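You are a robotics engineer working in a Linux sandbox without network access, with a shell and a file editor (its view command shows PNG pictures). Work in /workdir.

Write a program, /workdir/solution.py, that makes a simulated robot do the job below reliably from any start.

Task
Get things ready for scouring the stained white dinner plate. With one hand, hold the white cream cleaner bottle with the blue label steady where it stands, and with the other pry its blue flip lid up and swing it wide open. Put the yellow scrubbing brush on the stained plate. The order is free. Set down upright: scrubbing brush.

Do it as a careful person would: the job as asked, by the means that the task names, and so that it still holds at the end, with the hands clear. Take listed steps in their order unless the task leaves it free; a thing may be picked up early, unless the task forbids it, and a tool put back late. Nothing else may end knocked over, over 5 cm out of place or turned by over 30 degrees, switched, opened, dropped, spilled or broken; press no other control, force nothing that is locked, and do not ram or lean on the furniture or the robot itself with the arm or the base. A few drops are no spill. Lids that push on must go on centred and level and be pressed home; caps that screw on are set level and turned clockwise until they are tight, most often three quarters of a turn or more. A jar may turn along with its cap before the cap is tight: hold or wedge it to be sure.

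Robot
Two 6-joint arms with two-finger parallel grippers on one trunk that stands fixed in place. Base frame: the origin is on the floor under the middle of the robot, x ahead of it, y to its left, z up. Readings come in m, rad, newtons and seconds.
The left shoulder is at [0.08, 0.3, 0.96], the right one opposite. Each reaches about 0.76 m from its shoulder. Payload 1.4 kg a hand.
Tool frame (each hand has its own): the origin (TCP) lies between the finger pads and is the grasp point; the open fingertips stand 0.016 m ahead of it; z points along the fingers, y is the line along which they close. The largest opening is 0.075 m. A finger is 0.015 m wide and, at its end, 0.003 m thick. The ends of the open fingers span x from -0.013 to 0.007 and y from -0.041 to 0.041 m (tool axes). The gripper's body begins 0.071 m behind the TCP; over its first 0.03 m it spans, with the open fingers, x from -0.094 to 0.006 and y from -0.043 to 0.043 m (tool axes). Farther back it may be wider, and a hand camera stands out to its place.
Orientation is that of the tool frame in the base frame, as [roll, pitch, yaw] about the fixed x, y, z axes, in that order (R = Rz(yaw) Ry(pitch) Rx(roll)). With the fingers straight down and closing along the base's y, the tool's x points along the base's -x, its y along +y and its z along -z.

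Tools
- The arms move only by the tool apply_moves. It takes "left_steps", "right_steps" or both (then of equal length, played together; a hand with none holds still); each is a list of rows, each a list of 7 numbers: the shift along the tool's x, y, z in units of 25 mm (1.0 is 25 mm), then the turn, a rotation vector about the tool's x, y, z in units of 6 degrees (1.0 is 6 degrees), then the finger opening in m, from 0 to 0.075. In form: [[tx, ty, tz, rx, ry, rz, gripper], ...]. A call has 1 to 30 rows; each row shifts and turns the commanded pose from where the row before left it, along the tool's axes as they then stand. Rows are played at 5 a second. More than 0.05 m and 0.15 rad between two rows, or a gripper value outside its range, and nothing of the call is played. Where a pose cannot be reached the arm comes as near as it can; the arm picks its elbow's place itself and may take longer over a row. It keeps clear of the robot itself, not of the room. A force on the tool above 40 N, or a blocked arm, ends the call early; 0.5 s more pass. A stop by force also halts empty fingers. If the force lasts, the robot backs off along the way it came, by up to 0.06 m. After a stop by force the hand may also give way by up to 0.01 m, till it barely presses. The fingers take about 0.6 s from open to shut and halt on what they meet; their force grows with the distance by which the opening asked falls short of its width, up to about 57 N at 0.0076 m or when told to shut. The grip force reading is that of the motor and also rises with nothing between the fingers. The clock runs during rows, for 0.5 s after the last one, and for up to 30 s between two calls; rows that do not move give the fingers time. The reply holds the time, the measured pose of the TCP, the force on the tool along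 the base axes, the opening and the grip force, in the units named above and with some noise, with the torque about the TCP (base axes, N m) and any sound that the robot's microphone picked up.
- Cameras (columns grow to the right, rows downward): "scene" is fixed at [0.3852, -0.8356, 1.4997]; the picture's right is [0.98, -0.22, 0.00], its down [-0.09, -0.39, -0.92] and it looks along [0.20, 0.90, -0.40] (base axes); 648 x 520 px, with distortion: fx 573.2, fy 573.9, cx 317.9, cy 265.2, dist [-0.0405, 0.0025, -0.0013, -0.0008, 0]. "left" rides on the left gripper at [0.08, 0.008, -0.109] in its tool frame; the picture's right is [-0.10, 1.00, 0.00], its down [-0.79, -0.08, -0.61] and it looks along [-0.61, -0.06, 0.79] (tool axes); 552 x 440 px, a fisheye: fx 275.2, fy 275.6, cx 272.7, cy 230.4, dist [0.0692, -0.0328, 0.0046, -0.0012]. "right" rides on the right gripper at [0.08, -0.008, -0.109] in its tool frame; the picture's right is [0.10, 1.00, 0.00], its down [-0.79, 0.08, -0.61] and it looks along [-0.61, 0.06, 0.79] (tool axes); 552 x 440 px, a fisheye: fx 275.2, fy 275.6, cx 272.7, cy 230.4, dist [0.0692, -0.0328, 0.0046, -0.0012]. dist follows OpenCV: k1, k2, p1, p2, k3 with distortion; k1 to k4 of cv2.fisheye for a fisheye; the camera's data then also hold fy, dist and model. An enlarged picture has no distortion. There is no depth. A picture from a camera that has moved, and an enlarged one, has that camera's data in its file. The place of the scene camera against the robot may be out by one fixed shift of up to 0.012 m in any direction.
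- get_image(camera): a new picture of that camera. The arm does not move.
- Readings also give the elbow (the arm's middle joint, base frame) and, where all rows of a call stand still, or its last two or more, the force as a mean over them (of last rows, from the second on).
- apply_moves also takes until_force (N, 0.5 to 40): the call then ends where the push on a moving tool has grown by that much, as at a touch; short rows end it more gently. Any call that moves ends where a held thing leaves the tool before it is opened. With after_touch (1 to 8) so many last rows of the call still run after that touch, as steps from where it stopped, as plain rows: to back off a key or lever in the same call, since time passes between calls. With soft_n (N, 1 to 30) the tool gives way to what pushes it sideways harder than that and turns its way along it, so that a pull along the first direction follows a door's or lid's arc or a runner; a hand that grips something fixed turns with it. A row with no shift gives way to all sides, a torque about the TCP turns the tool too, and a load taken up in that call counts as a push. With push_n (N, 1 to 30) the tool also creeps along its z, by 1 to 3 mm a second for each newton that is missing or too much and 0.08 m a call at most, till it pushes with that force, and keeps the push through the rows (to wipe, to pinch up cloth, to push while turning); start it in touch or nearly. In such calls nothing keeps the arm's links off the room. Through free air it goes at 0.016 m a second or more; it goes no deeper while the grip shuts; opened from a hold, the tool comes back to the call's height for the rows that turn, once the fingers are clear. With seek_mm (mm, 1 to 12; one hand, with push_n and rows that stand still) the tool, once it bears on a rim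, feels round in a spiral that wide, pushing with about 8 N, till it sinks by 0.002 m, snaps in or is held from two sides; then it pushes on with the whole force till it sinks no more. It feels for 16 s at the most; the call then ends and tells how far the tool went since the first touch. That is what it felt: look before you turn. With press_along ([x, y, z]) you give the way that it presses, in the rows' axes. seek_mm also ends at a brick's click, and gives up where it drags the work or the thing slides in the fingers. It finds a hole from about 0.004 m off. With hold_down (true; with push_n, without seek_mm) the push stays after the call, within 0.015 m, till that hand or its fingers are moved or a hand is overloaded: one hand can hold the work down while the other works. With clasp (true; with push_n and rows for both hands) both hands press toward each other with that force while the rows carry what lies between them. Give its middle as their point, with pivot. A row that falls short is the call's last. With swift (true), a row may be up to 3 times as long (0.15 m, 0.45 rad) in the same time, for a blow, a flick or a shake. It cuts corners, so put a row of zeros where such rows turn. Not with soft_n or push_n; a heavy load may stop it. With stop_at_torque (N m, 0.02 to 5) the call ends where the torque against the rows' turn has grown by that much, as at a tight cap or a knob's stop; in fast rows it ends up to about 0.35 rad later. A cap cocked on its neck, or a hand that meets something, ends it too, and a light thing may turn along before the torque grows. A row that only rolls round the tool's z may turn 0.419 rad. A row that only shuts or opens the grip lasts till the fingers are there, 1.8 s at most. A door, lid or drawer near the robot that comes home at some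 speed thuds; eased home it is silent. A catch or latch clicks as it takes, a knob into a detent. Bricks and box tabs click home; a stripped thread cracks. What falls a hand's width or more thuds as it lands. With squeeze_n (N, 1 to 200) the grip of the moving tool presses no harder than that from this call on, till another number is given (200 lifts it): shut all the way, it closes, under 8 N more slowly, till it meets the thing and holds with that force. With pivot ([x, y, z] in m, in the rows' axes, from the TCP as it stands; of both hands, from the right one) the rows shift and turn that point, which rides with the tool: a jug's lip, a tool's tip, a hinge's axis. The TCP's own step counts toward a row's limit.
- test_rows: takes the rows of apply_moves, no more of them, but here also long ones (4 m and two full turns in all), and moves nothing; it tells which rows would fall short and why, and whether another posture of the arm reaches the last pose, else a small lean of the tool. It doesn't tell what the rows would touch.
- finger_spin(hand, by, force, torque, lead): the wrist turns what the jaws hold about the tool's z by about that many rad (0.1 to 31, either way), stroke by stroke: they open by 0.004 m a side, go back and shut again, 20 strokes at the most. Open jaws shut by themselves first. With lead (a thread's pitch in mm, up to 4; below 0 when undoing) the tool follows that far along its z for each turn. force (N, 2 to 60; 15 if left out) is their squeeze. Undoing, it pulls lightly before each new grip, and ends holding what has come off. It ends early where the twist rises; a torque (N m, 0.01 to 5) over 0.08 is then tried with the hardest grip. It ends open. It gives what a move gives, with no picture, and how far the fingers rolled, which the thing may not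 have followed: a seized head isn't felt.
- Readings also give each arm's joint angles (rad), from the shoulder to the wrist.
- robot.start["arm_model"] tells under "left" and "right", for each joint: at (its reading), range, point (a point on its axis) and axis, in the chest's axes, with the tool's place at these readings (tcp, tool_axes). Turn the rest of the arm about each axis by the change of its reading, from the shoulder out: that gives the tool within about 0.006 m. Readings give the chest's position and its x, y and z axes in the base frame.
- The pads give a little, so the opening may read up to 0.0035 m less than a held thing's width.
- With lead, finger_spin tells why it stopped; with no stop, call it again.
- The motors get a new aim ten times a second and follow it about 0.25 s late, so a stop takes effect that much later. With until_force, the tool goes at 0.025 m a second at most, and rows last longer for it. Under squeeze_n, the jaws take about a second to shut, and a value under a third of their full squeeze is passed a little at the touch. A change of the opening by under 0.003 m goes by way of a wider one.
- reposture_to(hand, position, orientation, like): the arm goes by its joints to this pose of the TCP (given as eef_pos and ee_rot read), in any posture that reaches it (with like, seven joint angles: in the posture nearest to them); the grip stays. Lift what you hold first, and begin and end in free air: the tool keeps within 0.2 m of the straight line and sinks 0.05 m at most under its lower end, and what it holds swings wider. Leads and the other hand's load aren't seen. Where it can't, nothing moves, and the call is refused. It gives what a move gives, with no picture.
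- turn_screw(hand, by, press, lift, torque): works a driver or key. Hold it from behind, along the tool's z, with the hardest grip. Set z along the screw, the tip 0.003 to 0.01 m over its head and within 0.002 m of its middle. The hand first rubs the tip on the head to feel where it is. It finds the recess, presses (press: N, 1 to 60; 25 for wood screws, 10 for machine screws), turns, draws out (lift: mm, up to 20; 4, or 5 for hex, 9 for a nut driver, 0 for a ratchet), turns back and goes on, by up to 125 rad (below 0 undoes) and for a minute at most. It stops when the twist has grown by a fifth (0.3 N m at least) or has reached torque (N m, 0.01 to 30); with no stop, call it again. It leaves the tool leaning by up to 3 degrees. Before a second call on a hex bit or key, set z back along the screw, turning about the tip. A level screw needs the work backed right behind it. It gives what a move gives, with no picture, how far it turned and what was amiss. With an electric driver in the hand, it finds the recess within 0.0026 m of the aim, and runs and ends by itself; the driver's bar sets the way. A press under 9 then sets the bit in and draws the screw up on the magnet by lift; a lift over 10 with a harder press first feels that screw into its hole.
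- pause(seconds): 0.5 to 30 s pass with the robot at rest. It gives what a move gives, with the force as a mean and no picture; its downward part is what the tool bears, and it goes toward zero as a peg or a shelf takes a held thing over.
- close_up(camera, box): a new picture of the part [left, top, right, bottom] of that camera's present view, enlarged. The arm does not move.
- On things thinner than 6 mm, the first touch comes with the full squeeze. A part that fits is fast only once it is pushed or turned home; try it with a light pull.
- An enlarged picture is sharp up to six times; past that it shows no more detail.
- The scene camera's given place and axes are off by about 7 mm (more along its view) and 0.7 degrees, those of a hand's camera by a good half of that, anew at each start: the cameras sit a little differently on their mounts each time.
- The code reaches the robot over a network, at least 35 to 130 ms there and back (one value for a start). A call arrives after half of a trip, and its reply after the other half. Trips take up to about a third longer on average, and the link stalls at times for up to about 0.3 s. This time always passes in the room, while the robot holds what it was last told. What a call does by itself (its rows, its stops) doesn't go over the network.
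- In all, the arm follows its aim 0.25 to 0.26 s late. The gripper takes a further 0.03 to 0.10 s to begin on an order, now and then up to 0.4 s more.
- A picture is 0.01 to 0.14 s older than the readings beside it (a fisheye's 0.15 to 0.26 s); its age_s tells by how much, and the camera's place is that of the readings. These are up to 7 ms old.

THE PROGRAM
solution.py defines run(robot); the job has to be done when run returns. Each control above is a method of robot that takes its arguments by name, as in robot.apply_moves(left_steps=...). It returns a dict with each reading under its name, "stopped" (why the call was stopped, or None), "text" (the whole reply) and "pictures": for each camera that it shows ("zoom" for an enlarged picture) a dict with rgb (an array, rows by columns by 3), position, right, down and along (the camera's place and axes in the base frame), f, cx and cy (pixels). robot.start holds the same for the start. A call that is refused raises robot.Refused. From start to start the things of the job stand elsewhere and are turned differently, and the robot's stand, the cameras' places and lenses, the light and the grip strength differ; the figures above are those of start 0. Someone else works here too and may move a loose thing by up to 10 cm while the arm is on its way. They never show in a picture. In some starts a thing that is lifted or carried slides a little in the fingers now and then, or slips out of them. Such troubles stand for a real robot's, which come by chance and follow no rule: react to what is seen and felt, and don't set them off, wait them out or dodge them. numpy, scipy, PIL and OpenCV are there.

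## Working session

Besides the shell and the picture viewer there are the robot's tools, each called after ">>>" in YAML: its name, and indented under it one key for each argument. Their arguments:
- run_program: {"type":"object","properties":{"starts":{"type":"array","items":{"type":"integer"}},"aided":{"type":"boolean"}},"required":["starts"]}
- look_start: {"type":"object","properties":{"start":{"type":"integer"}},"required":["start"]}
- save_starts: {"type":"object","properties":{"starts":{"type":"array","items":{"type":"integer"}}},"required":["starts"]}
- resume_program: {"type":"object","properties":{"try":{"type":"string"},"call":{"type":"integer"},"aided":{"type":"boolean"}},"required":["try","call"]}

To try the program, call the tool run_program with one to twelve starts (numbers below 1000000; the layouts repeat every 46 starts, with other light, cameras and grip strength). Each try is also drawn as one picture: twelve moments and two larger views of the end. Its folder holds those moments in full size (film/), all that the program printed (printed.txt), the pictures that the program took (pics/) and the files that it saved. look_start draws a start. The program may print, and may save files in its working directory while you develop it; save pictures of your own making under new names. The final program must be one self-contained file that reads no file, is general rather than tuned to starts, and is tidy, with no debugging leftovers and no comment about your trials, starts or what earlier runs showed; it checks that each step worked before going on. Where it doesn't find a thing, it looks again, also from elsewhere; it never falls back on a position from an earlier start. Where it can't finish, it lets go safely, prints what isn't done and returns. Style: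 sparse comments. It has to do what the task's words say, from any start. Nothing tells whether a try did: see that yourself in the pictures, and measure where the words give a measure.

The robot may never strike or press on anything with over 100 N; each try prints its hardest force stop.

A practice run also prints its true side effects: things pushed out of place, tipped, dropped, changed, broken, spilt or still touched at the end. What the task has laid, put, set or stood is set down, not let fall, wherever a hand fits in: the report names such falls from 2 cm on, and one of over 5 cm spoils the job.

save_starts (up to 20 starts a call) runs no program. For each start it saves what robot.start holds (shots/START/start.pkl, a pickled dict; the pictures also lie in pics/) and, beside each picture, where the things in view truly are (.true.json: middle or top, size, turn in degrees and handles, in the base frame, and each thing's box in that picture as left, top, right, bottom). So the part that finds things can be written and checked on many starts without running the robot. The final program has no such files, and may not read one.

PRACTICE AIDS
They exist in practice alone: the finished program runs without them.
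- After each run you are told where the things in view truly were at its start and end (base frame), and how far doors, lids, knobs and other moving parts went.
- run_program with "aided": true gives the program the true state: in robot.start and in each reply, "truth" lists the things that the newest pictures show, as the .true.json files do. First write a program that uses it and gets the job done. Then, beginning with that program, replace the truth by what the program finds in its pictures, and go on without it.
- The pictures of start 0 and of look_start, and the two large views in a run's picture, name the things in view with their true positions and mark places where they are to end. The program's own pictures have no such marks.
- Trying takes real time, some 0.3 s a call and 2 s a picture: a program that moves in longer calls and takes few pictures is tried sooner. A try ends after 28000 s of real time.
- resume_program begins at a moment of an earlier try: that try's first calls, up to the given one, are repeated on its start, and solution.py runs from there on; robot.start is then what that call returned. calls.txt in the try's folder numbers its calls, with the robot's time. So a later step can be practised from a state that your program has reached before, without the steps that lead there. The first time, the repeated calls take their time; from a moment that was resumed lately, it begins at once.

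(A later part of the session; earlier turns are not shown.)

>>> run_program:
  starts: [1,4,8,10,12,16,21,29]
  aided: true

```text
start 1: the program ran to its end; ended at 118 s after 84 calls; force stops 0; side effects: none; picture: runs/030_start1/film.png
truly, at the start (base frame, m): cream cleaner middle [0.497, 0.098, 1.003], turned 26.0 degrees; cream cleaner flip lid middle [0.497, 0.098, 1.11], turned to -0.0 degrees (shut 0.0, open 150.0); scrubbing brush middle [0.562, -0.091, 0.942], turned 33.0 degrees; dinner plate middle [0.82, -0.229, 0.912], turned -90.0 degrees; dishwasher start button middle [0.445, -0.26, 0.771], slid to -0.0 (shut 0.0, open 0.002); dishwasher power button middle [0.445, 0.08, 0.771], slid to -0.0 (shut 0.0, open 0.002); dishwasher program dial middle [0.436, 0.02, 0.777], turned to 0.0 degrees (shut 0.0, open 240.0)
truly, at the end (base frame, m): cream cleaner middle [0.497, 0.098, 1.003], turned 26.0 degrees; cream cleaner flip lid middle [0.497, 0.098, 1.11], turned to -0.0 degrees (shut 0.0, open 150.0); scrubbing brush middle [0.803, -0.233, 0.955], turned 5.0 degrees; dinner plate middle [0.819, -0.229, 0.912], turned -90.0 degrees; dishwasher start button middle [0.445, -0.26, 0.771], slid to -0.0 (shut 0.0, open 0.002)
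truly, parts that move: cream cleaner flip lid turns from 0 (shut) to 150 (open) degrees: -0 at the start, -0 to -0 on the way, -0 at the end; dishwasher start button slides from 0 (shut) to 2 (open) mm: -0 at the start, -0 to -0 on the way, -0 at the end; dishwasher power button slides from 0 (shut) to 2 (open) mm: -0 at the start, -0 to -0 on the way, -0 at the end; dishwasher program dial turns from 0 (shut) to 240 (open) degrees: 0 at the start, 0 to 0 on the way, 0 at the end
the right hand was stopped: stopped in row 15 (right hand): the held thing left the tool; the commanded pose is now the measured one
the plate is not to be seen
the plate is not to be seen
the plate is not to be seen

start 4: the program ran to its end; ended at 111 s after 79 calls; force stops 0; side effects: none; picture: runs/030_start4/film.png
truly, at the start (base frame, m): cream cleaner middle [0.602, 0.1, 1.003], turned 18.0 degrees; cream cleaner flip lid middle [0.602, 0.1, 1.11], turned to -0.0 degrees (shut 0.0, open 150.0); scrubbing brush middle [0.507, -0.074, 0.942], turned 43.0 degrees; dinner plate middle [0.77, -0.271, 0.912], turned -90.0 degrees; dishwasher start button middle [0.395, -0.31, 0.771], slid to -0.0 (shut 0.0, open 0.002); dishwasher power button middle [0.395, 0.03, 0.771], slid to -0.0 (shut 0.0, open 0.002); dishwasher program dial middle [0.386, -0.03, 0.777], turned to 0.0 degrees (shut 0.0, open 240.0); dishwasher tablet middle [0.629, 0.603, 0.903], turned -126.0 degrees; washing-up liquid bottle middle [0.754, 0.444, 0.966], turned -135.0 degrees; striped dishcloth middle [0.714, 0.534, 0.922], its own corners [[0.71, 0.453, 0.913], [0.708, 0.455, 0.91], [0.713, 0.452, 0.924], [0.712, 0.452, 0.918]], 27% lying open; checked tea towel middle [0.749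, 0.504, 0.903], its own corners [[0.77, 0.353, 0.899], [0.769, 0.355, 0.896], [0.771, 0.35, 0.926], [0.771, 0.348, 0.921]], 27% lying open; bottle cap middle [0.756, 0.444, 1.019], turned -135.0 degrees; pull nozzle middle [0.756, 0.444, 1.037], slid to -0.0 (shut 0.0, open 0.004); dishwasher tablet middle [0.655, 0.654, 0.904], turned -126.0 degrees; scouring sponge middle [0.792, 0.5, 0.922]; sink plug middle [0.792, 0.5, 0.948], turned -133.0 degrees
truly, at the end (base frame, m): cream cleaner middle [0.602, 0.1, 1.003], turned 18.0 degrees; cream cleaner flip lid middle [0.602, 0.1, 1.11], turned to -0.0 degrees (shut 0.0, open 150.0); scrubbing brush middle [0.766, -0.273, 0.948], turned 1.0 degrees; dinner plate middle [0.77, -0.271, 0.912], turned -90.0 degrees; dishwasher start button middle [0.395, -0.31, 0.771], slid to -0.0 (shut 0.0, open 0.002)
truly, parts that move: cream cleaner flip lid turns from 0 (shut) to 150 (open) degrees: -0 at the start, -0 to -0 on the way, -0 at the end; dishwasher start button slides from 0 (shut) to 2 (open) mm: -0 at the start, -0 to -0 on the way, -0 at the end; dishwasher power button slides from 0 (shut) to 2 (open) mm: -0 at the start, -0 to -0 on the way, -0 at the end; dishwasher program dial turns from 0 (shut) to 240 (open) degrees: 0 at the start, 0 to 0 on the way, 0 at the end; pull nozzle slides from 0 (shut) to 4 (open) mm: -0 at the start, -0 to -0 on the way, -0 at the end
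the right hand was stopped: stopped in row 9 (right hand): the held thing left the tool; the commanded pose is now the measured one
the plate is not to be seen
the plate is not to be seen
the plate is not to be seen

start 8: the program ran to its end; ended at 553 s after 347 calls; force stops 0; side effects: none; picture: runs/030_start8/film.png
truly, at the start (base frame, m): cream cleaner middle [0.564, 0.148, 1.003], turned -55.0 degrees; cream cleaner flip lid middle [0.564, 0.148, 1.11], turned to -0.0 degrees (shut 0.0, open 150.0); scrubbing brush middle [0.387, -0.137, 0.942], turned -96.0 degrees; dinner plate middle [0.669, -0.16, 0.912], turned 86.0 degrees; dishwasher power button middle [0.345, 0.28, 0.771], slid to -0.0 (shut 0.0, open 0.002); dishwasher program dial middle [0.336, 0.22, 0.777], turned to 0.0 degrees (shut 0.0, open 240.0); teaspoon middle [0.6, -0.55, 0.907], turned -90.0 degrees; middle cupboard drawer middle [0.556, -0.386, 0.771], slid to 0.0 (shut 0.0, open 0.473); dishwasher start button middle [0.345, -0.06, 0.771], slid to -0.0 (shut 0.0, open 0.002)
truly, at the end (base frame, m): cream cleaner middle [0.565, 0.146, 1.003], turned -65.0 degrees; cream cleaner flip lid middle [0.596, 0.16, 1.121], turned to 125.1 degrees (shut 0.0, open 150.0); scrubbing brush middle [0.666, -0.164, 0.948], turned -167.0 degrees; dinner plate middle [0.669, -0.16, 0.912], turned 86.0 degrees; dishwasher program dial middle [0.336, 0.22, 0.777], turned to 0.0 degrees (shut 0.0, open 240.0)
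truly, parts that move: cream cleaner flip lid turns from 0 (shut) to 150 (open) degrees: -0 at the start, -0 to 125.1 on the way, 125.1 at the end; dishwasher power button slides from 0 (shut) to 2 (open) mm: -0 at the start, -0 to -0 on the way, -0 at the end; dishwasher program dial turns from 0 (shut) to 240 (open) degrees: 0 at the start, 0 to 0 on the way, 0 at the end; middle cupboard drawer slides from 0 (shut) to 473 (open) mm: 0 at the start, 0 to 0 on the way, 0 at the end; dishwasher start button slides from 0 (shut) to 2 (open) mm: -0 at the start, -0 to -0 on the way, -0 at the end
the right hand does not see the lid
the right hand does not see the lid

start 10: the program ran to its end; ended at 290 s after 180 calls; force stops 0; side effects: none; picture: runs/030_start10/film.png
truly, at the start (base frame, m): cream cleaner middle [0.602, 0.135, 1.003], turned 11.0 degrees; cream cleaner flip lid middle [0.602, 0.135, 1.11], turned to -0.0 degrees (shut 0.0, open 150.0); scrubbing brush middle [0.629, -0.169, 0.942], turned 87.0 degrees; dinner plate middle [0.82, -0.183, 0.912], turned -90.0 degrees; dishwasher start button middle [0.445, -0.26, 0.771], slid to -0.0 (shut 0.0, open 0.002); dishwasher power button middle [0.445, 0.08, 0.771], slid to -0.0 (shut 0.0, open 0.002); dishwasher program dial middle [0.436, 0.02, 0.777], turned to 0.0 degrees (shut 0.0, open 240.0)
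truly, at the end (base frame, m): cream cleaner middle [0.606, 0.134, 1.003], turned 10.0 degrees; cream cleaner flip lid middle [0.599, 0.172, 1.116], turned to 142.3 degrees (shut 0.0, open 150.0); scrubbing brush middle [0.813, -0.171, 0.948], turned 37.0 degrees; dinner plate middle [0.82, -0.183, 0.912], turned -90.0 degrees; dishwasher start button middle [0.445, -0.26, 0.771], slid to -0.0 (shut 0.0, open 0.002)
truly, parts that move: cream cleaner flip lid turns from 0 (shut) to 150 (open) degrees: -0 at the start, -0 to 142.3 on the way, 142.3 at the end; dishwasher start button slides from 0 (shut) to 2 (open) mm: -0 at the start, -0 to -0 on the way, -0 at the end; dishwasher power button slides from 0 (shut) to 2 (open) mm: -0 at the start, -0 to -0 on the way, -0 at the end; dishwasher program dial turns from 0 (shut) to 240 (open) degrees: 0 at the start, 0 to 0 on the way, 0 at the end; middle cupboard drawer slides from 0 (shut) to 473 (open) mm: 0 at the start, 0 to 0 on the way, 0 at the end; pull nozzle slides from 0 (shut) to 4 (open) mm: -0 at the start, -0 to -0 on the way, -0 at the end

start 12: the program ran to its end; ended at 99 s after 72 calls; force stops 0; side effects: none; picture: runs/030_start12/film.png
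truly, at the start (base frame, m): cream cleaner middle [0.609, 0.203, 1.003], turned 84.0 degrees; cream cleaner flip lid middle [0.609, 0.203, 1.11], turned to -0.0 degrees (shut 0.0, open 150.0); scrubbing brush middle [0.512, -0.13, 0.942], turned -144.0 degrees; dinner plate middle [0.82, -0.201, 0.912], turned -90.0 degrees; dishwasher start button middle [0.445, -0.26, 0.771], slid to -0.0 (shut 0.0, open 0.002); dishwasher power button middle [0.445, 0.08, 0.771], slid to -0.0 (shut 0.0, open 0.002); dishwasher program dial middle [0.436, 0.02, 0.777], turned to 0.0 degrees (shut 0.0, open 240.0)
truly, at the end (base frame, m): cream cleaner middle [0.609, 0.203, 1.003], turned 84.0 degrees; cream cleaner flip lid middle [0.609, 0.203, 1.11], turned to -0.0 degrees (shut 0.0, open 150.0); scrubbing brush middle [0.777, -0.204, 0.956], turned -171.0 degrees; dinner plate middle [0.82, -0.201, 0.912], turned -90.0 degrees; dishwasher start button middle [0.445, -0.26, 0.771], slid to -0.0 (shut 0.0, open 0.002)
truly, parts that move: cream cleaner flip lid turns from 0 (shut) to 150 (open) degrees: -0 at the start, -0 to -0 on the way, -0 at the end; dishwasher start button slides from 0 (shut) to 2 (open) mm: -0 at the start, -0 to -0 on the way, -0 at the end; dishwasher power button slides from 0 (shut) to 2 (open) mm: -0 at the start, -0 to -0 on the way, -0 at the end; dishwasher program dial turns from 0 (shut) to 240 (open) degrees: 0 at the start, 0 to 0 on the way, 0 at the end
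the right hand does not see the brush where it was
the plate is not to be seen
the plate is not to be seen
the plate is not to be seen

start 16: the program ran to its end; ended at 317 s after 201 calls; force stops 0; side effects: none; picture: runs/030_start16/film.png
truly, at the start (base frame, m): cream cleaner middle [0.474, 0.073, 1.003], turned 137.0 degrees; cream cleaner flip lid middle [0.474, 0.073, 1.11], turned to -0.0 degrees (shut 0.0, open 150.0); scrubbing brush middle [0.555, -0.127, 0.942], turned -66.0 degrees; dinner plate middle [0.771, -0.12, 0.912], turned -90.0 degrees; dishwasher power button middle [0.445, 0.28, 0.771], slid to -0.0 (shut 0.0, open 0.002); dishwasher program dial middle [0.436, 0.22, 0.777], turned to 0.0 degrees (shut 0.0, open 240.0); dishwasher start button middle [0.445, -0.06, 0.771], slid to -0.0 (shut 0.0, open 0.002); middle cupboard drawer middle [0.656, -0.386, 0.771], slid to 0.0 (shut 0.0, open 0.473)
truly, at the end (base frame, m): cream cleaner middle [0.475, 0.07, 1.003], turned 131.0 degrees; cream cleaner flip lid middle [0.446, 0.045, 1.116], turned to 143.5 degrees (shut 0.0, open 150.0); scrubbing brush middle [0.769, -0.123, 0.948], turned 13.0 degrees; dinner plate middle [0.771, -0.12, 0.912], turned -90.0 degrees; dishwasher program dial middle [0.436, 0.22, 0.777], turned to 0.0 degrees (shut 0.0, open 240.0)
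truly, parts that move: cream cleaner flip lid turns from 0 (shut) to 150 (open) degrees: -0 at the start, -0 to 143.5 on the way, 143.5 at the end; dishwasher power button slides from 0 (shut) to 2 (open) mm: -0 at the start, -0 to -0 on the way, -0 at the end; dishwasher program dial turns from 0 (shut) to 240 (open) degrees: 0 at the start, 0 to 0 on the way, 0 at the end; dishwasher start button slides from 0 (shut) to 2 (open) mm: -0 at the start, -0 to -0 on the way, -0 at the end; middle cupboard drawer slides from 0 (shut) to 473 (open) mm: 0 at the start, 0 to 0 on the way, 0 at the end

start 21: the program ran to its end; ended at 282 s after 185 calls; force stops 0; side effects: none; picture: runs/030_start21/film.png
truly, at the start (base frame, m): cream cleaner middle [0.559, 0.11, 1.003], turned 151.0 degrees; cream cleaner flip lid middle [0.559, 0.11, 1.11], turned to -0.0 degrees (shut 0.0, open 150.0); scrubbing brush middle [0.547, -0.146, 0.942], turned -144.0 degrees; dinner plate middle [0.818, -0.125, 0.912], turned 92.0 degrees; dishwasher start button middle [0.495, -0.21, 0.771], slid to -0.0 (shut 0.0, open 0.002); dishwasher power button middle [0.495, 0.13, 0.771], slid to -0.0 (shut 0.0, open 0.002); dishwasher program dial middle [0.486, 0.07, 0.777], turned to 0.0 degrees (shut 0.0, open 240.0); middle cupboard drawer middle [0.706, -0.536, 0.771], slid to 0.0 (shut 0.0, open 0.473)
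truly, at the end (base frame, m): cream cleaner middle [0.561, 0.108, 1.003], turned 148.0 degrees; cream cleaner flip lid middle [0.54, 0.076, 1.115], turned to 144.2 degrees (shut 0.0, open 150.0); scrubbing brush middle [0.786, -0.129, 0.956], turned -153.0 degrees; dinner plate middle [0.818, -0.125, 0.912], turned 92.0 degrees
truly, parts that move: cream cleaner flip lid turns from 0 (shut) to 150 (open) degrees: -0 at the start, -0 to 144.2 on the way, 144.2 at the end; dishwasher start button slides from 0 (shut) to 2 (open) mm: -0 at the start, -0 to -0 on the way, -0 at the end; dishwasher power button slides from 0 (shut) to 2 (open) mm: -0 at the start, -0 to -0 on the way, -0 at the end; dishwasher program dial turns from 0 (shut) to 240 (open) degrees: 0 at the start, 0 to 0 on the way, 0 at the end; middle cupboard drawer slides from 0 (shut) to 473 (open) mm: 0 at the start, 0 to 0 on the way, 0 at the end

start 29: the program ran to its end; ended at 571 s after 371 calls; force stops 0; side effects: none; picture: runs/030_start29/film.png
truly, at the start (base frame, m): cream cleaner middle [0.519, 0.079, 1.003], turned -21.0 degrees; cream cleaner flip lid middle [0.519, 0.079, 1.11], turned to -0.0 degrees (shut 0.0, open 150.0); scrubbing brush middle [0.384, -0.188, 0.942], turned 170.0 degrees; dinner plate middle [0.659, -0.288, 0.912], turned -98.0 degrees; dishwasher power button middle [0.345, 0.18, 0.771], slid to -0.0 (shut 0.0, open 0.002); dishwasher program dial middle [0.336, 0.12, 0.777], turned to 0.0 degrees (shut 0.0, open 240.0); middle cupboard drawer middle [0.556, -0.486, 0.771], slid to 0.0 (shut 0.0, open 0.473); dishwasher start button middle [0.345, -0.16, 0.771], slid to -0.0 (shut 0.0, open 0.002); teaspoon middle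 [0.6, -0.65, 0.907], turned -90.0 degrees
truly, at the end (base frame, m): cream cleaner middle [0.533, 0.079, 1.003], turned -24.0 degrees; cream cleaner flip lid middle [0.547, 0.11, 1.122], turned to 122.8 degrees (shut 0.0, open 150.0); scrubbing brush middle [0.662, -0.284, 0.948], turned -179.0 degrees; dinner plate middle [0.659, -0.288, 0.912], turned -98.0 degrees; dishwasher power button middle [0.345, 0.18, 0.771], slid to -0.0 (shut 0.0, open 0.002); dishwasher program dial middle [0.336, 0.12, 0.777], turned to 0.0 degrees (shut 0.0, open 240.0); dishwasher start button middle [0.345, -0.16, 0.771], slid to -0.0 (shut 0.0, open 0.002)
truly, parts that move: cream cleaner flip lid turns from 0 (shut) to 150 (open) degrees: -0 at the start, -0 to 125 on the way, 122.8 at the end; dishwasher power button slides from 0 (shut) to 2 (open) mm: -0 at the start, -0 to -0 on the way, -0 at the end; dishwasher program dial turns from 0 (shut) to 240 (open) degrees: 0 at the start, 0 to 0 on the way, 0 at the end; middle cupboard drawer slides from 0 (shut) to 473 (open) mm: 0 at the start, 0 to 0 on the way, 0 at the end; dishwasher start button slides from 0 (shut) to 2 (open) mm: -0 at the start, -0 to -0 on the way, -0 at the end
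the right hand was stopped: stopped in row 2 (right hand): the arm was blocked (hand on the other arm); the commanded pose is now the measured one
the right hand was stopped: stopped in row 3 (right hand): the arm was blocked (hand on the other arm); the commanded pose is now the measured one
the right hand does not see the lid
the right hand was stopped: stopped in row 5 (right hand): the arm was blocked (hand on the other arm); the commanded pose is now the measured one
```

```bash
cd /workdir; python dev/sum.py
```

```text
1(1) |brush 3.2 -1 h0 t20 r0 J26 !c31  stopped in row 15 (right hand): the held thing left the tool;  [] |brush 3.2 -1 h0 t20 r0 J26
4(4) |brush 1.1 -1 h0 t25 r0 J26 !c27  stopped in row 9 (right hand): the held thing left the tool;  [] |brush 1.1 -1 h0 t25 r0 J26
8(8) |brush 0.3 -1 h180 t37 r0 J26 |hold 7.0 1 h-7 t12 r0 J46 22Caq0.39 0/0 |hold 6.9 1 h-7 t12 r0 J46 33Caq0.37 0/0 |hold 6.9 1 h-7 t12 r0 J46 0/0 J40 8/22 12/22 13/22 J39 31/46 J40 69/72 73/72 70/72 J40 81/83 83/83 85/83 J40 95/91 95/92 J40 106/102 105/102 J40 119/114 117/114 J40 129/125
10(10) |brush 6.4 -1 h-15 t20 r-36 J24 |hold 3.2 -1 h0 t12 r0 J45 1/0 J39 25/26 25/25 26/25 J40 46/45 44/45 42/45 J40 49/66 53/66 48/66 J39 89/88 87/88 84/88 J39 119/121 122/121 124/121 J40 142/142
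12(12) |brush 4.2 -1 h180 t20 r0 05Brq0.18 |brush 4.2 -1 h180 t20 r0 J26
16(16) |brush 6.7 -1 h45 t58 r24 J25 |brush 1.0 -1 h0 t25 r0 J25 |hold 3.4 1 h173 t12 r0 J47 0/0 J39 17/16 11/16 14/16 16/16 J39 49/50 46/50 48/50 J39 82/84 83/84 81/84 J39 117/118 118/118 119/118 J40 142/143
21(21) |brush 6.3 -1 h173 t15 r-24 J26 |hold 4.6 1 h173 t12 r0 J47 1/0 J39 40/35 33/35 34/35 33/35 J40 62/70 63/70 65/70 64/70 J40 100/105 106/105 107/105 J40 136/139 137/139 141/139 J39 141/144
29(29) |brush 0.0 -1 h180 t37 r0 J26 |hold 6.3 1 h-7 t12 r0 J46 1/0 J39 24/24 12/24 11/24 10/24 J39 33/47 36/47 J40 67/72 70/72 72/72 !c143  stopped in row 2 (right hand): the arm was blocked (hand on the other arm);  [] |hold 6.3 1 h-7 t12 r0 J46 0/72 J0 30/124^3.0 !c218  stopped in row 3 (right hand): the arm was blocked (hand on the other arm);  [] |hold 6.3 1 h-7 t12 r0 J46 0/125 J39 15/125 56Caq0.3 15/125 |hold 6.3 1 h-7 t12 r0 J46 0/122 J0 21/123 !c365  stopped in row 5 (right hand): the arm was blocked (hand on the other arm);  []
```

```bash
cd /workdir && wc -l src/*.py dev/*.py dev/*.sh && cat src/1_vision.py
```

```text
  394 src/1_vision.py
  197 src/2_plan.py
  264 src/3_robot.py
  119 dev/base.py
   45 dev/botfit.py
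   37 dev/brushfit.py
   13 dev/capdim.py
    8 dev/data.py
   15 dev/exp.py
   54 dev/hook.py
   28 dev/kin.py
   17 dev/lay.py
   10 dev/lidlog.py
   12 dev/mont.py
   16 dev/reach.py
   11 dev/refit.py
   15 dev/showlog.py
   20 dev/sum.py
   15 dev/summ.py
   15 dev/t1.py
   16 dev/t2.py
   16 dev/t3.py
   12 dev/t4.py
   10 dev/t5.py
   19 dev/t6.py
   11 dev/t7.py
   21 dev/util.py
  201 dev/v2.py
   83 dev/vis.py
    2 dev/build.sh
    1 dev/fits.sh
    1 dev/last.sh
 1698 total
"""Sets the scrubbing brush on the stained plate, then holds the cream cleaner and opens its flip lid."""
import copy
from itertools import product

import cv2
import numpy as np
from numpy.linalg import inv, norm
from scipy.ndimage import gaussian_filter1d, map_coordinates
from scipy.spatial.distance import cdist
from scipy.spatial.transform import Rotation

X, Y, Z = np.eye(3)
COUNTER = 0.90


def unit(v):
    return v / (norm(v, axis=-1, keepdims=True) + 1e-12)


def wrap(degrees):
    return (degrees + 180) % 360 - 180


def azimuth(v):
    return np.degrees(np.arctan2(v[1], v[0]))


def shift(offset):
    T = np.tile(np.eye(4), np.shape(offset)[:-1] + (1, 1))
    T[..., :3, 3] = offset
    return T


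def spin(axis, degrees):
    T = np.tile(np.eye(4), np.shape(degrees) + (1, 1))
    turns = np.multiply.outer(np.radians(np.ravel(degrees)), axis)
    T[..., :3, :3] = Rotation.from_rotvec(turns).as_matrix().reshape(np.shape(degrees) + (3, 3))
    return T


def along(axis, lengths):
    return shift(np.multiply.outer(lengths, axis))


def apply(T, points):
    return np.atleast_2d(points) @ np.swapaxes(T[..., :3, :3], -1, -2) + T[..., None, :3, 3]


def carried(T, balls):
    centres = apply(T, balls[:, :3])
    return np.concatenate([centres, np.broadcast_to(balls[:, 3:], centres.shape[:-1] + (1,))], -1)


def frame(x):
    """Pose of a thing from its parameters: position, lean about the base's x and y, yaw (degrees)."""
    return shift(x[:3]) @ spin(x[3] * X + x[4] * Y, 1) @ spin(Z, x[5])


def parameters(T):
    lean = np.degrees(np.cross(Z, T[:3, 2]))
    return np.r_[T[:3, 3], lean[:2], azimuth((spin(lean, -1) @ T)[:3, 0])]


# ---------------------------------------------------------------- pictures

class View:
    def __init__(self, picture, offset=0.0):
        self.rgb = cv2.GaussianBlur(picture["rgb"].astype(np.float32), (0, 0), 0.8)
        self.size = np.array(self.rgb.shape[1::-1])
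        self.pos = np.array(picture["position"], float) + offset
        u, _, v = np.linalg.svd(np.array([picture["right"], picture["down"], picture["along"]], float))
        self.axes = u @ v
        self.f = np.array([picture["f"], picture.get("fy", picture["f"])])
        self.c = np.array([picture["cx"], picture["cy"]])
        self.fisheye = picture.get("model") == "fisheye"
        self.k = list(picture.get("dist", []))[:4 if self.fisheye else 2]

    def moved(self, T):
        view = copy.copy(self)
        view.pos, view.axes = apply(T, self.pos)[0], self.axes @ T[:3, :3].T
        return view

    def gain(self, t):
        return np.polyval(self.k[::-1] + [1], np.minimum(t * t, 2.5))

    def project(self, points):
        d = (points - self.pos) @ self.axes.T
        r = np.hypot(d[..., 0], d[..., 1]) + 1e-12
        t = np.arctan2(r, d[..., 2]) if self.fisheye else r / np.maximum(d[..., 2], 0.01)
        return d[..., :2] * (t * self.gain(t) / r)[..., None] * self.f + self.c

    def ray(self, uv):
        m = (uv - self.c) / self.f
        t = r = norm(m, axis=-1, keepdims=True) + 1e-12
        for _ in range(8):
            t = r / self.gain(t)
        t = t if self.fisheye else np.arctan(t)
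        return np.concatenate([m / r * np.sin(t), np.cos(t)], -1) @ self.axes

    def scale(self, point):
        """Pixels per metre at a point."""
        side = unit(np.cross(point - self.pos, self.axes[1]))
        return norm(self.project(point + 1e-3 * side) - self.project(point)) * 1e3

    def inside(self, uv, margin=0):
        return np.all((uv >= margin) & (uv <= self.size - 1 - margin), -1)

    def box(self, points, margin):
        """Left, top, right and bottom of the pixels within a margin (m) of the points."""
        uv, r = self.project(np.atleast_2d(points)), max(margin * self.scale(np.atleast_2d(points).mean(0)), 12)
        return np.r_[np.clip(uv.min(0) - r, 0, self.size - 24), np.clip(uv.max(0) + r, 24, self.size)].astype(int).tolist()


def sample(image, uv):
    if image.ndim == 3:
        return np.stack([sample(image[..., k], uv) for k in range(image.shape[2])], -1)
    return map_coordinates(image, [uv[..., 1], uv[..., 0]], order=1, mode="nearest")


def ramp(x, low, high):
    return np.clip((x - low) / (high - low), 0, 1)


def blue(rgb):
    r, b = rgb[..., 0], rgb[..., 2]
    return ramp((b - r) / (b + r + 30), 0.08, 0.26)


def yellow(rgb):
    r, g, b = rgb[..., 0], rgb[..., 1], rgb[..., 2]
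    warm = np.minimum(r, g)
    return ramp((warm - b) / (warm + b + 40), 0.10, 0.24) * ramp(r / (g + 1), 0.82, 0.92) * ramp(warm, 35, 60)


def white(rgb):
    low, high = rgb.min(-1), rgb.max(-1)
    return ramp(low / np.percentile(low[::4, ::4], 98), 0.35, 0.6) * ramp(low / (high + 1), 0.55, 0.7)


class Silhouette:
    """A thing's coloured convex parts in a picture, less the blinds that hide them."""

    def __init__(self, view, thing, x):
        parts, blinds = thing.visible(apply(inv(frame(x)), view.pos)[0])
        self.view, self.vertices = view, np.vstack(parts + blinds)
        self.blind = np.arange(len(parts + blinds)) >= len(parts)
        self.points = thing.placed(x, self.vertices)
        self.uv = np.clip(view.project(self.points), -9000, 9000).astype(np.float32)
        ends = np.cumsum([0] + [len(part) for part in parts + blinds])
        self.hulls = [a + cv2.convexHull(self.uv[a:b], returnPoints=False)[:, 0] for a, b in zip(ends, ends[1:])]

    def mask(self, size):
        mask = np.zeros(2 * size[::-1], np.uint8)
        for hull, blind in zip(self.hulls, self.blind):
            corners = (self.uv[hull] + 0.5) * 2 * size / self.view.size - 0.5
            cv2.fillConvexPoly(mask, np.round(corners * 16).astype(np.int32), 0 if blind else 255, shift=4)
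        return cv2.resize(mask, tuple(size), interpolation=cv2.INTER_AREA).astype(np.float32) / 255

    def outline(self, gap):
        """Samples along the edge, a gap (m) apart, each as two vertices, the share of the second and the outward normal."""
        i, j = np.hstack(self.hulls), np.hstack([np.roll(hull, -1) for hull in self.hulls])
        owner = np.repeat(np.arange(len(self.hulls)), [len(hull) for hull in self.hulls])
        edge = self.uv[j] - self.uv[i]
        length = norm(self.points[j] - self.points[i], axis=1) + 1e-9
        run = np.cumsum(length)
        at = np.arange(gap / 2, run[-1], gap)
        e = np.searchsorted(run, at)
        share, normal = np.c_[1 - (run[e] - at) / length[e]], unit(edge[e, ::-1] * [1, -1])
        probe = self.view.project(self.points[i[e]] * (1 - share) + self.points[j[e]] * share) + 0.3 * normal
        q = probe[:, None] - self.uv[i]
        firsts = np.searchsorted(owner, np.arange(len(self.hulls)))
        within = np.minimum.reduceat(edge[:, 0] * q[..., 1] - edge[:, 1] * q[..., 0], firsts, 1) > 0
        blind = self.blind[owner[e]]
        keep = (within.any(1) == blind) & self.view.inside(probe, 4)
        return i[e][keep], j[e][keep], share[keep], np.where(blind[:, None], -normal, normal)[keep]


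def search(view, tone, thing, guesses, radius):
    """Slides the silhouette of each guess over the picture; gives (overlap, parameters), the best first."""
    found, maps = [], {}
    for x in guesses:
        middle = apply(frame(x), thing.middle)[0]
        px = view.scale(middle)
        step = max(1, int(px * thing.grain))
        size, r = view.size // step, int(radius * px / step) + 1
        if step not in maps:
            maps[step] = cv2.resize(tone, tuple(size), interpolation=cv2.INTER_AREA)
        mask = Silhouette(view, thing, x).mask(size)
        if mask.sum() < 20:
            continue
        u, v, w, h = cv2.boundingRect((mask > 0).astype(np.uint8))
        rim = int(0.02 * px / step) + 1
        mask = np.pad(mask[v:v + h, u:u + w], rim)
        around = cv2.dilate(mask, np.ones((2 * rim + 1, 2 * rim + 1))) - mask
        window = np.pad(maps[step], r + rim)[v:v + h + 2 * (r + rim), u:u + w + 2 * (r + rim)]
        inner, outer = (cv2.matchTemplate(window, kernel, cv2.TM_CCORR) for kernel in (mask, around))
        _, overlap, _, at = cv2.minMaxLoc(inner / (mask.sum() + outer))
        ray = view.ray(view.project(middle) + (np.array(at) - r) * view.size / size)
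        moved = view.pos + ray * norm(middle - view.pos) - middle
        found.append((overlap, np.r_[x[:3] + moved, x[3:]]))
    return sorted(found, key=lambda item: -item[0])


def fit(view, tone, thing, prior, spread, reaches, start=None):
    """Pulls the silhouette onto the picture's edges; gives the share of it that matches and the parameters."""
    x, spread, match = np.array(prior if start is None else start, float), np.array(spread, float), 0.0
    px = view.scale(apply(frame(x), thing.middle)[0])
    for reach in np.maximum(np.array(reaches) * px, 2.5):
        shape = Silhouette(view, thing, x)
        i, j, share, normal = shape.outline(thing.grain)
        if len(i) < 12:
            return 0.0, x

        def pixels(y):
            points = thing.placed(y, shape.vertices)
            return view.project(points[i] * (1 - share) + points[j] * share)

        uv = pixels(x)
        t, dt = np.linspace(-2 * reach, 2 * reach, 41, retstep=True)
        line = uv[:, None] + t[:, None] * normal[:, None]
        if reach > max(0.0025 * px, 2.5):
            edge = np.maximum(-gaussian_filter1d(sample(tone, line), 1.2, axis=1, order=1), 0)
        else:
            slope = gaussian_filter1d(np.sqrt(sample(view.rgb, line) + 4), 1.2, axis=1, order=1)
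            slope = norm(slope, axis=2) / dt
            sides = sample(tone, uv[:, None] + np.c_[[-2, -1, 1, 2]] * (0.001 * px + 1.5) * normal[:, None])
            edge = slope / (slope + 0.5) * ramp(sides[:, :2].max(1) - sides[:, 2:].min(1), 0, 0.4)[:, None]
        k = np.argmax((edge * np.exp(-0.3 * (t / reach) ** 2))[:, 1:-1], 1) + 1
        a, b, c = (edge[np.arange(len(k)), k + d] for d in (-1, 0, 1))
        offset = t[k] + dt * np.clip(0.5 * (a - c) / (a - 2 * b + c - 1e-9), -1, 1)
        weight = ramp(b / (np.percentile(b, 75) + 1e-6), 0.15, 0.6)
        jac = np.stack([((pixels(x + 0.01 * d) - uv) * normal).sum(1) * 100 for d in np.diag(spread)], 1)
        noise, move = max(0.8, reach / 4), np.zeros(len(x))
        for n in range(8):
            miss = (offset - jac @ move) / noise / (1 + 3 / (1 + n))
            weighted = jac.T * weight / (1 + miss ** 2) ** 2 / noise ** 2 * min(1, 60 / len(i))
            move = np.linalg.solve(weighted @ jac + np.eye(len(x)), weighted @ offset + (prior - x) / spread)
        x = x + move * spread
        match = np.mean((weight > 0) & (abs(offset - jac @ move) < 1 + 0.0004 * px))
    return match, x


# ---------------------------------------------------------------- the things, as convex parts

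def ring(radius, z, n=40):
    a = np.linspace(0, 2 * np.pi, n, endpoint=False)
    return np.column_stack([radius * np.cos(a), radius * np.sin(a), np.full(n, z)])


class Thing:
    farthest, foot = 1.0, 0.0

    def visible(self, eye):
        return self.parts, []

    def placed(self, x, vertices):
        return apply(frame(x), vertices)

    def corners(self, x):
        return self.placed(x, np.vstack(self.parts))

    def solid(self, x):
        return carried(frame(x), self.balls)


class Plate(Thing):
    name, colour, middle, grain, yaws = "plate", staticmethod(white), 0.02 * Z, 0.005, [0]
    parts = [np.vstack([ring(0.135, 0.024), ring(0.135, 0.021), ring(0.08, 0.0)])]
    balls = np.array([[*p, 0.014] for p in np.vstack([ring(0.122, 0.012, 36), ring(0.095, 0.006, 24)])])


class Brush(Thing):
    """Its x runs along the handle toward the point; the origin lies under its middle."""
    name, colour, middle, grain = "brush", staticmethod(yellow), 0.05 * Z, 0.003
    yaws = range(0, 360, 15)
    bar = np.array([-0.0096, 0, 0.0743])
    balls = np.array([[x, 0, z, r] for x in np.linspace(-0.055, 0.05, 5) for z, r in ((0.025, 0.032), (0.066, 0.019))])

    def __init__(self):
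        plan = np.array([[-81.6, 17], [-76.6, 23.2], [37.6, 31.6], [53.6, 28.6], [78.6, 8.3], [81.6, 4]])
        plan = np.vstack([plan, plan * [1, -1]])
        inner = plan - 2.4 * unit(plan * [0.2, 1])
        layers = ((inner, 23.3), (plan, 25.7), (plan, 33.3), (inner, 35.7))
        block = np.vstack([np.column_stack([edge, np.full(len(edge), z)]) for edge, z in layers])
        path = np.array([[-65.7, 35.7], [-66.7, 59.9], [-61.5, 70], [-51.7, 74.3],
                         [32.5, 74.3], [42.3, 70], [49.9, 59.9], [54.3, 35.7]])
        way = unit(np.diff(path, axis=0))
        way = unit(np.vstack([way[:1], way[1:] + way[:-1], way[-1:]]))
        c, s = ring(1, 0, 12).T[:2]
        cuts = [np.column_stack([p[0] - 9.7 * d[1] * c, 14.4 * s, p[1] + 9.7 * d[0] * c]) for p, d in zip(path, way)]
        self.parts = [part / 1000 for part in [block] + [np.vstack(pair) for pair in zip(cuts, cuts[1:])]]


class Cap(Thing):
    """The origin is the middle of the seam and the lid's tab faces -y. A seventh parameter is the lid's angle."""
    name, colour, middle, grain = "lid", staticmethod(blue), 0.01 * Z, 0.001
    hinge = np.array([0, 0.020, 0.002])
    lid = np.vstack([ring(0.01955, 0), ring(0.01955, 0.0085), ring(0.019, 0.0099), ring(0.0176, 0.0105)])
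    parts = [lid, np.vstack([ring(0.01955, 0), ring(0.01955, -0.0137)])]
    neck = np.vstack([ring(0.018, -0.0137), ring(0.019, -0.03)])

    def swing(self, degrees):
        return shift(self.hinge) @ spin(X, -degrees) @ shift(-self.hinge)

    def visible(self, eye):
        return self.parts[:2], [self.neck] if eye[2] < -0.0137 else []

    def placed(self, x, vertices):
        return super().placed(x, np.vstack([apply(self.swing(x[6]), self.lid), vertices[len(self.lid):]]))


class Bottle(Cap):
    """The cap with the blue of the front and back labels."""
    name, middle, grain, yaws, farthest = "bottle", -0.08 * Z, 0.002, range(0, 360, 15), 0.85
    foot = 0.205
    balls = np.array([[x, 0, z, 0.025] for x in (-0.017, 0.017) for z in np.linspace(-0.185, -0.06, 6)]
                     + [[0, 0, -0.035, 0.027], [0, 0, -0.003, 0.023]])

    def __init__(self):
        self.parts, self.normals = list(Cap.parts), []
        for side, half, top, bottom in ((-1, 0.0378, -0.071, -0.186), (1, 0.0345, -0.089, -0.180)):
            xs = half * np.array([-1, -0.91, -0.75, -0.45, 0, 0.45, 0.75, 0.91, 1])
            edge = np.column_stack([xs, side * 0.0234 * (1 - abs(xs / 0.04) ** 2.6) ** (1 / 2.6), 0 * xs])
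            for k, (a, b) in enumerate(zip(edge, edge[1:])):
                solid = side < 0 or k in (0, 7)
                for band in [(top, bottom)] if solid else [(top, top - 0.01), (bottom + 0.003, bottom)]:
                    self.parts.append(np.array([p + z * Z for p in (a, b) for z in band]))
                    self.normals.append(side * unit(np.cross(Z, b - a)))

    def visible(self, eye):
        cap, blinds = super().visible(eye)
        return cap + [part for part, normal in zip(self.parts[2:], self.normals) if unit(eye - part[0]) @ normal > 0.03], blinds


PLATE, BRUSH, BOTTLE, CAP = Plate(), Brush(), Bottle(), Cap()


def standing(thing, xy, yaw=0.0):
    return np.array([*xy[:2], COUNTER + thing.foot, 0, 0, yaw] + [0] * (thing is BOTTLE))


def turned(x, yaws):
    return [np.r_[x[:5], yaw, x[6:]] for yaw in yaws]


def candidates(view, thing):
    """Places on the counter where the thing may stand, the likeliest first."""
    tone, guesses, places = thing.colour(view.rgb), [], []
    for xy in product(np.arange(0.35, 0.96, 0.1), np.arange(-0.75, 0.56, 0.1)):
        x = standing(thing, xy)
        middle = x[:3] + thing.middle
        left, top, right, bottom = view.box(middle, 0.05)
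        ahead = unit(middle - view.pos) @ view.axes[2] > 0.5
        if ahead and view.inside(view.project(middle)) and tone[top:bottom, left:right].max() > 0.7:
            guesses += turned(x, thing.yaws[::3])
    for overlap, x in search(view, tone, thing, guesses, 0.06):
        ray = x[:3] + thing.middle - view.pos
        x[:3] += ray * (standing(thing, x)[2] - x[2]) / min(ray[2], -0.05)
        fresh = all(norm(x[:2] - other[:2]) > 0.1 for other in places)
        if overlap > 0.15 and fresh and norm(x[:2]) < thing.farthest:
            places.append(x)
    return places[:3]


def locate(view, thing, guesses, radius, spread):
    """Best fit near the guesses: its quality, from 0 to 1, and its parameters."""
    tone, best = thing.colour(view.rgb), (0.0, guesses[0])
    for _, x in search(view, tone, thing, guesses, radius)[:5]:
        prior = np.r_[guesses[0][:5], x[5:]]
        match, x = fit(view, tone, thing, prior, spread[:len(x)], [0.008, 0.006, 0.004, 0.003, 0.002, 0.001], x)
        for overlap, _ in search(view, tone, thing, [x], 0):
            best = max(best, (np.sqrt(match * overlap), x), key=lambda item: item[0])
    return best


FINGERTIPS = np.array([[0.0045, -0.0392, 0.015], [0.0045, 0.0392, 0.015]])


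def mount_error(view):
    """The shift of a hand's camera that puts the open fingertips where they are seen; all in the tool frame."""
    grey, across, known = view.rgb.mean(2), [], []
    for tip in FINGERTIPS:
        r = int(0.014 * view.scale(tip))
        left, top = np.maximum(view.project(tip).astype(int) - r, 0)
        patch = grey[top:top + 2 * r, left:left + 2 * r]
        _, labels = cv2.connectedComponents((patch < 0.55 * np.percentile(patch[:r // 2], 25)).astype(np.uint8))
        v, u = np.nonzero(labels == np.bincount(labels[-1], minlength=2)[1:].argmax() + 1)
        if len(v) < 100 or v.min() == 0:
            return None
        ray = view.ray(np.array([left + u[v < v.min() + r / 12].mean(), top + v.min()]))
        across.append(np.eye(3) - np.outer(ray, ray))
        known.append(across[-1] @ (tip - view.pos))
    error, residual = np.linalg.lstsq(np.vstack(across), np.hstack(known), rcond=None)[:2]
    return error if residual[0] < 0.002 ** 2 and norm(error) < 0.025 else None
```

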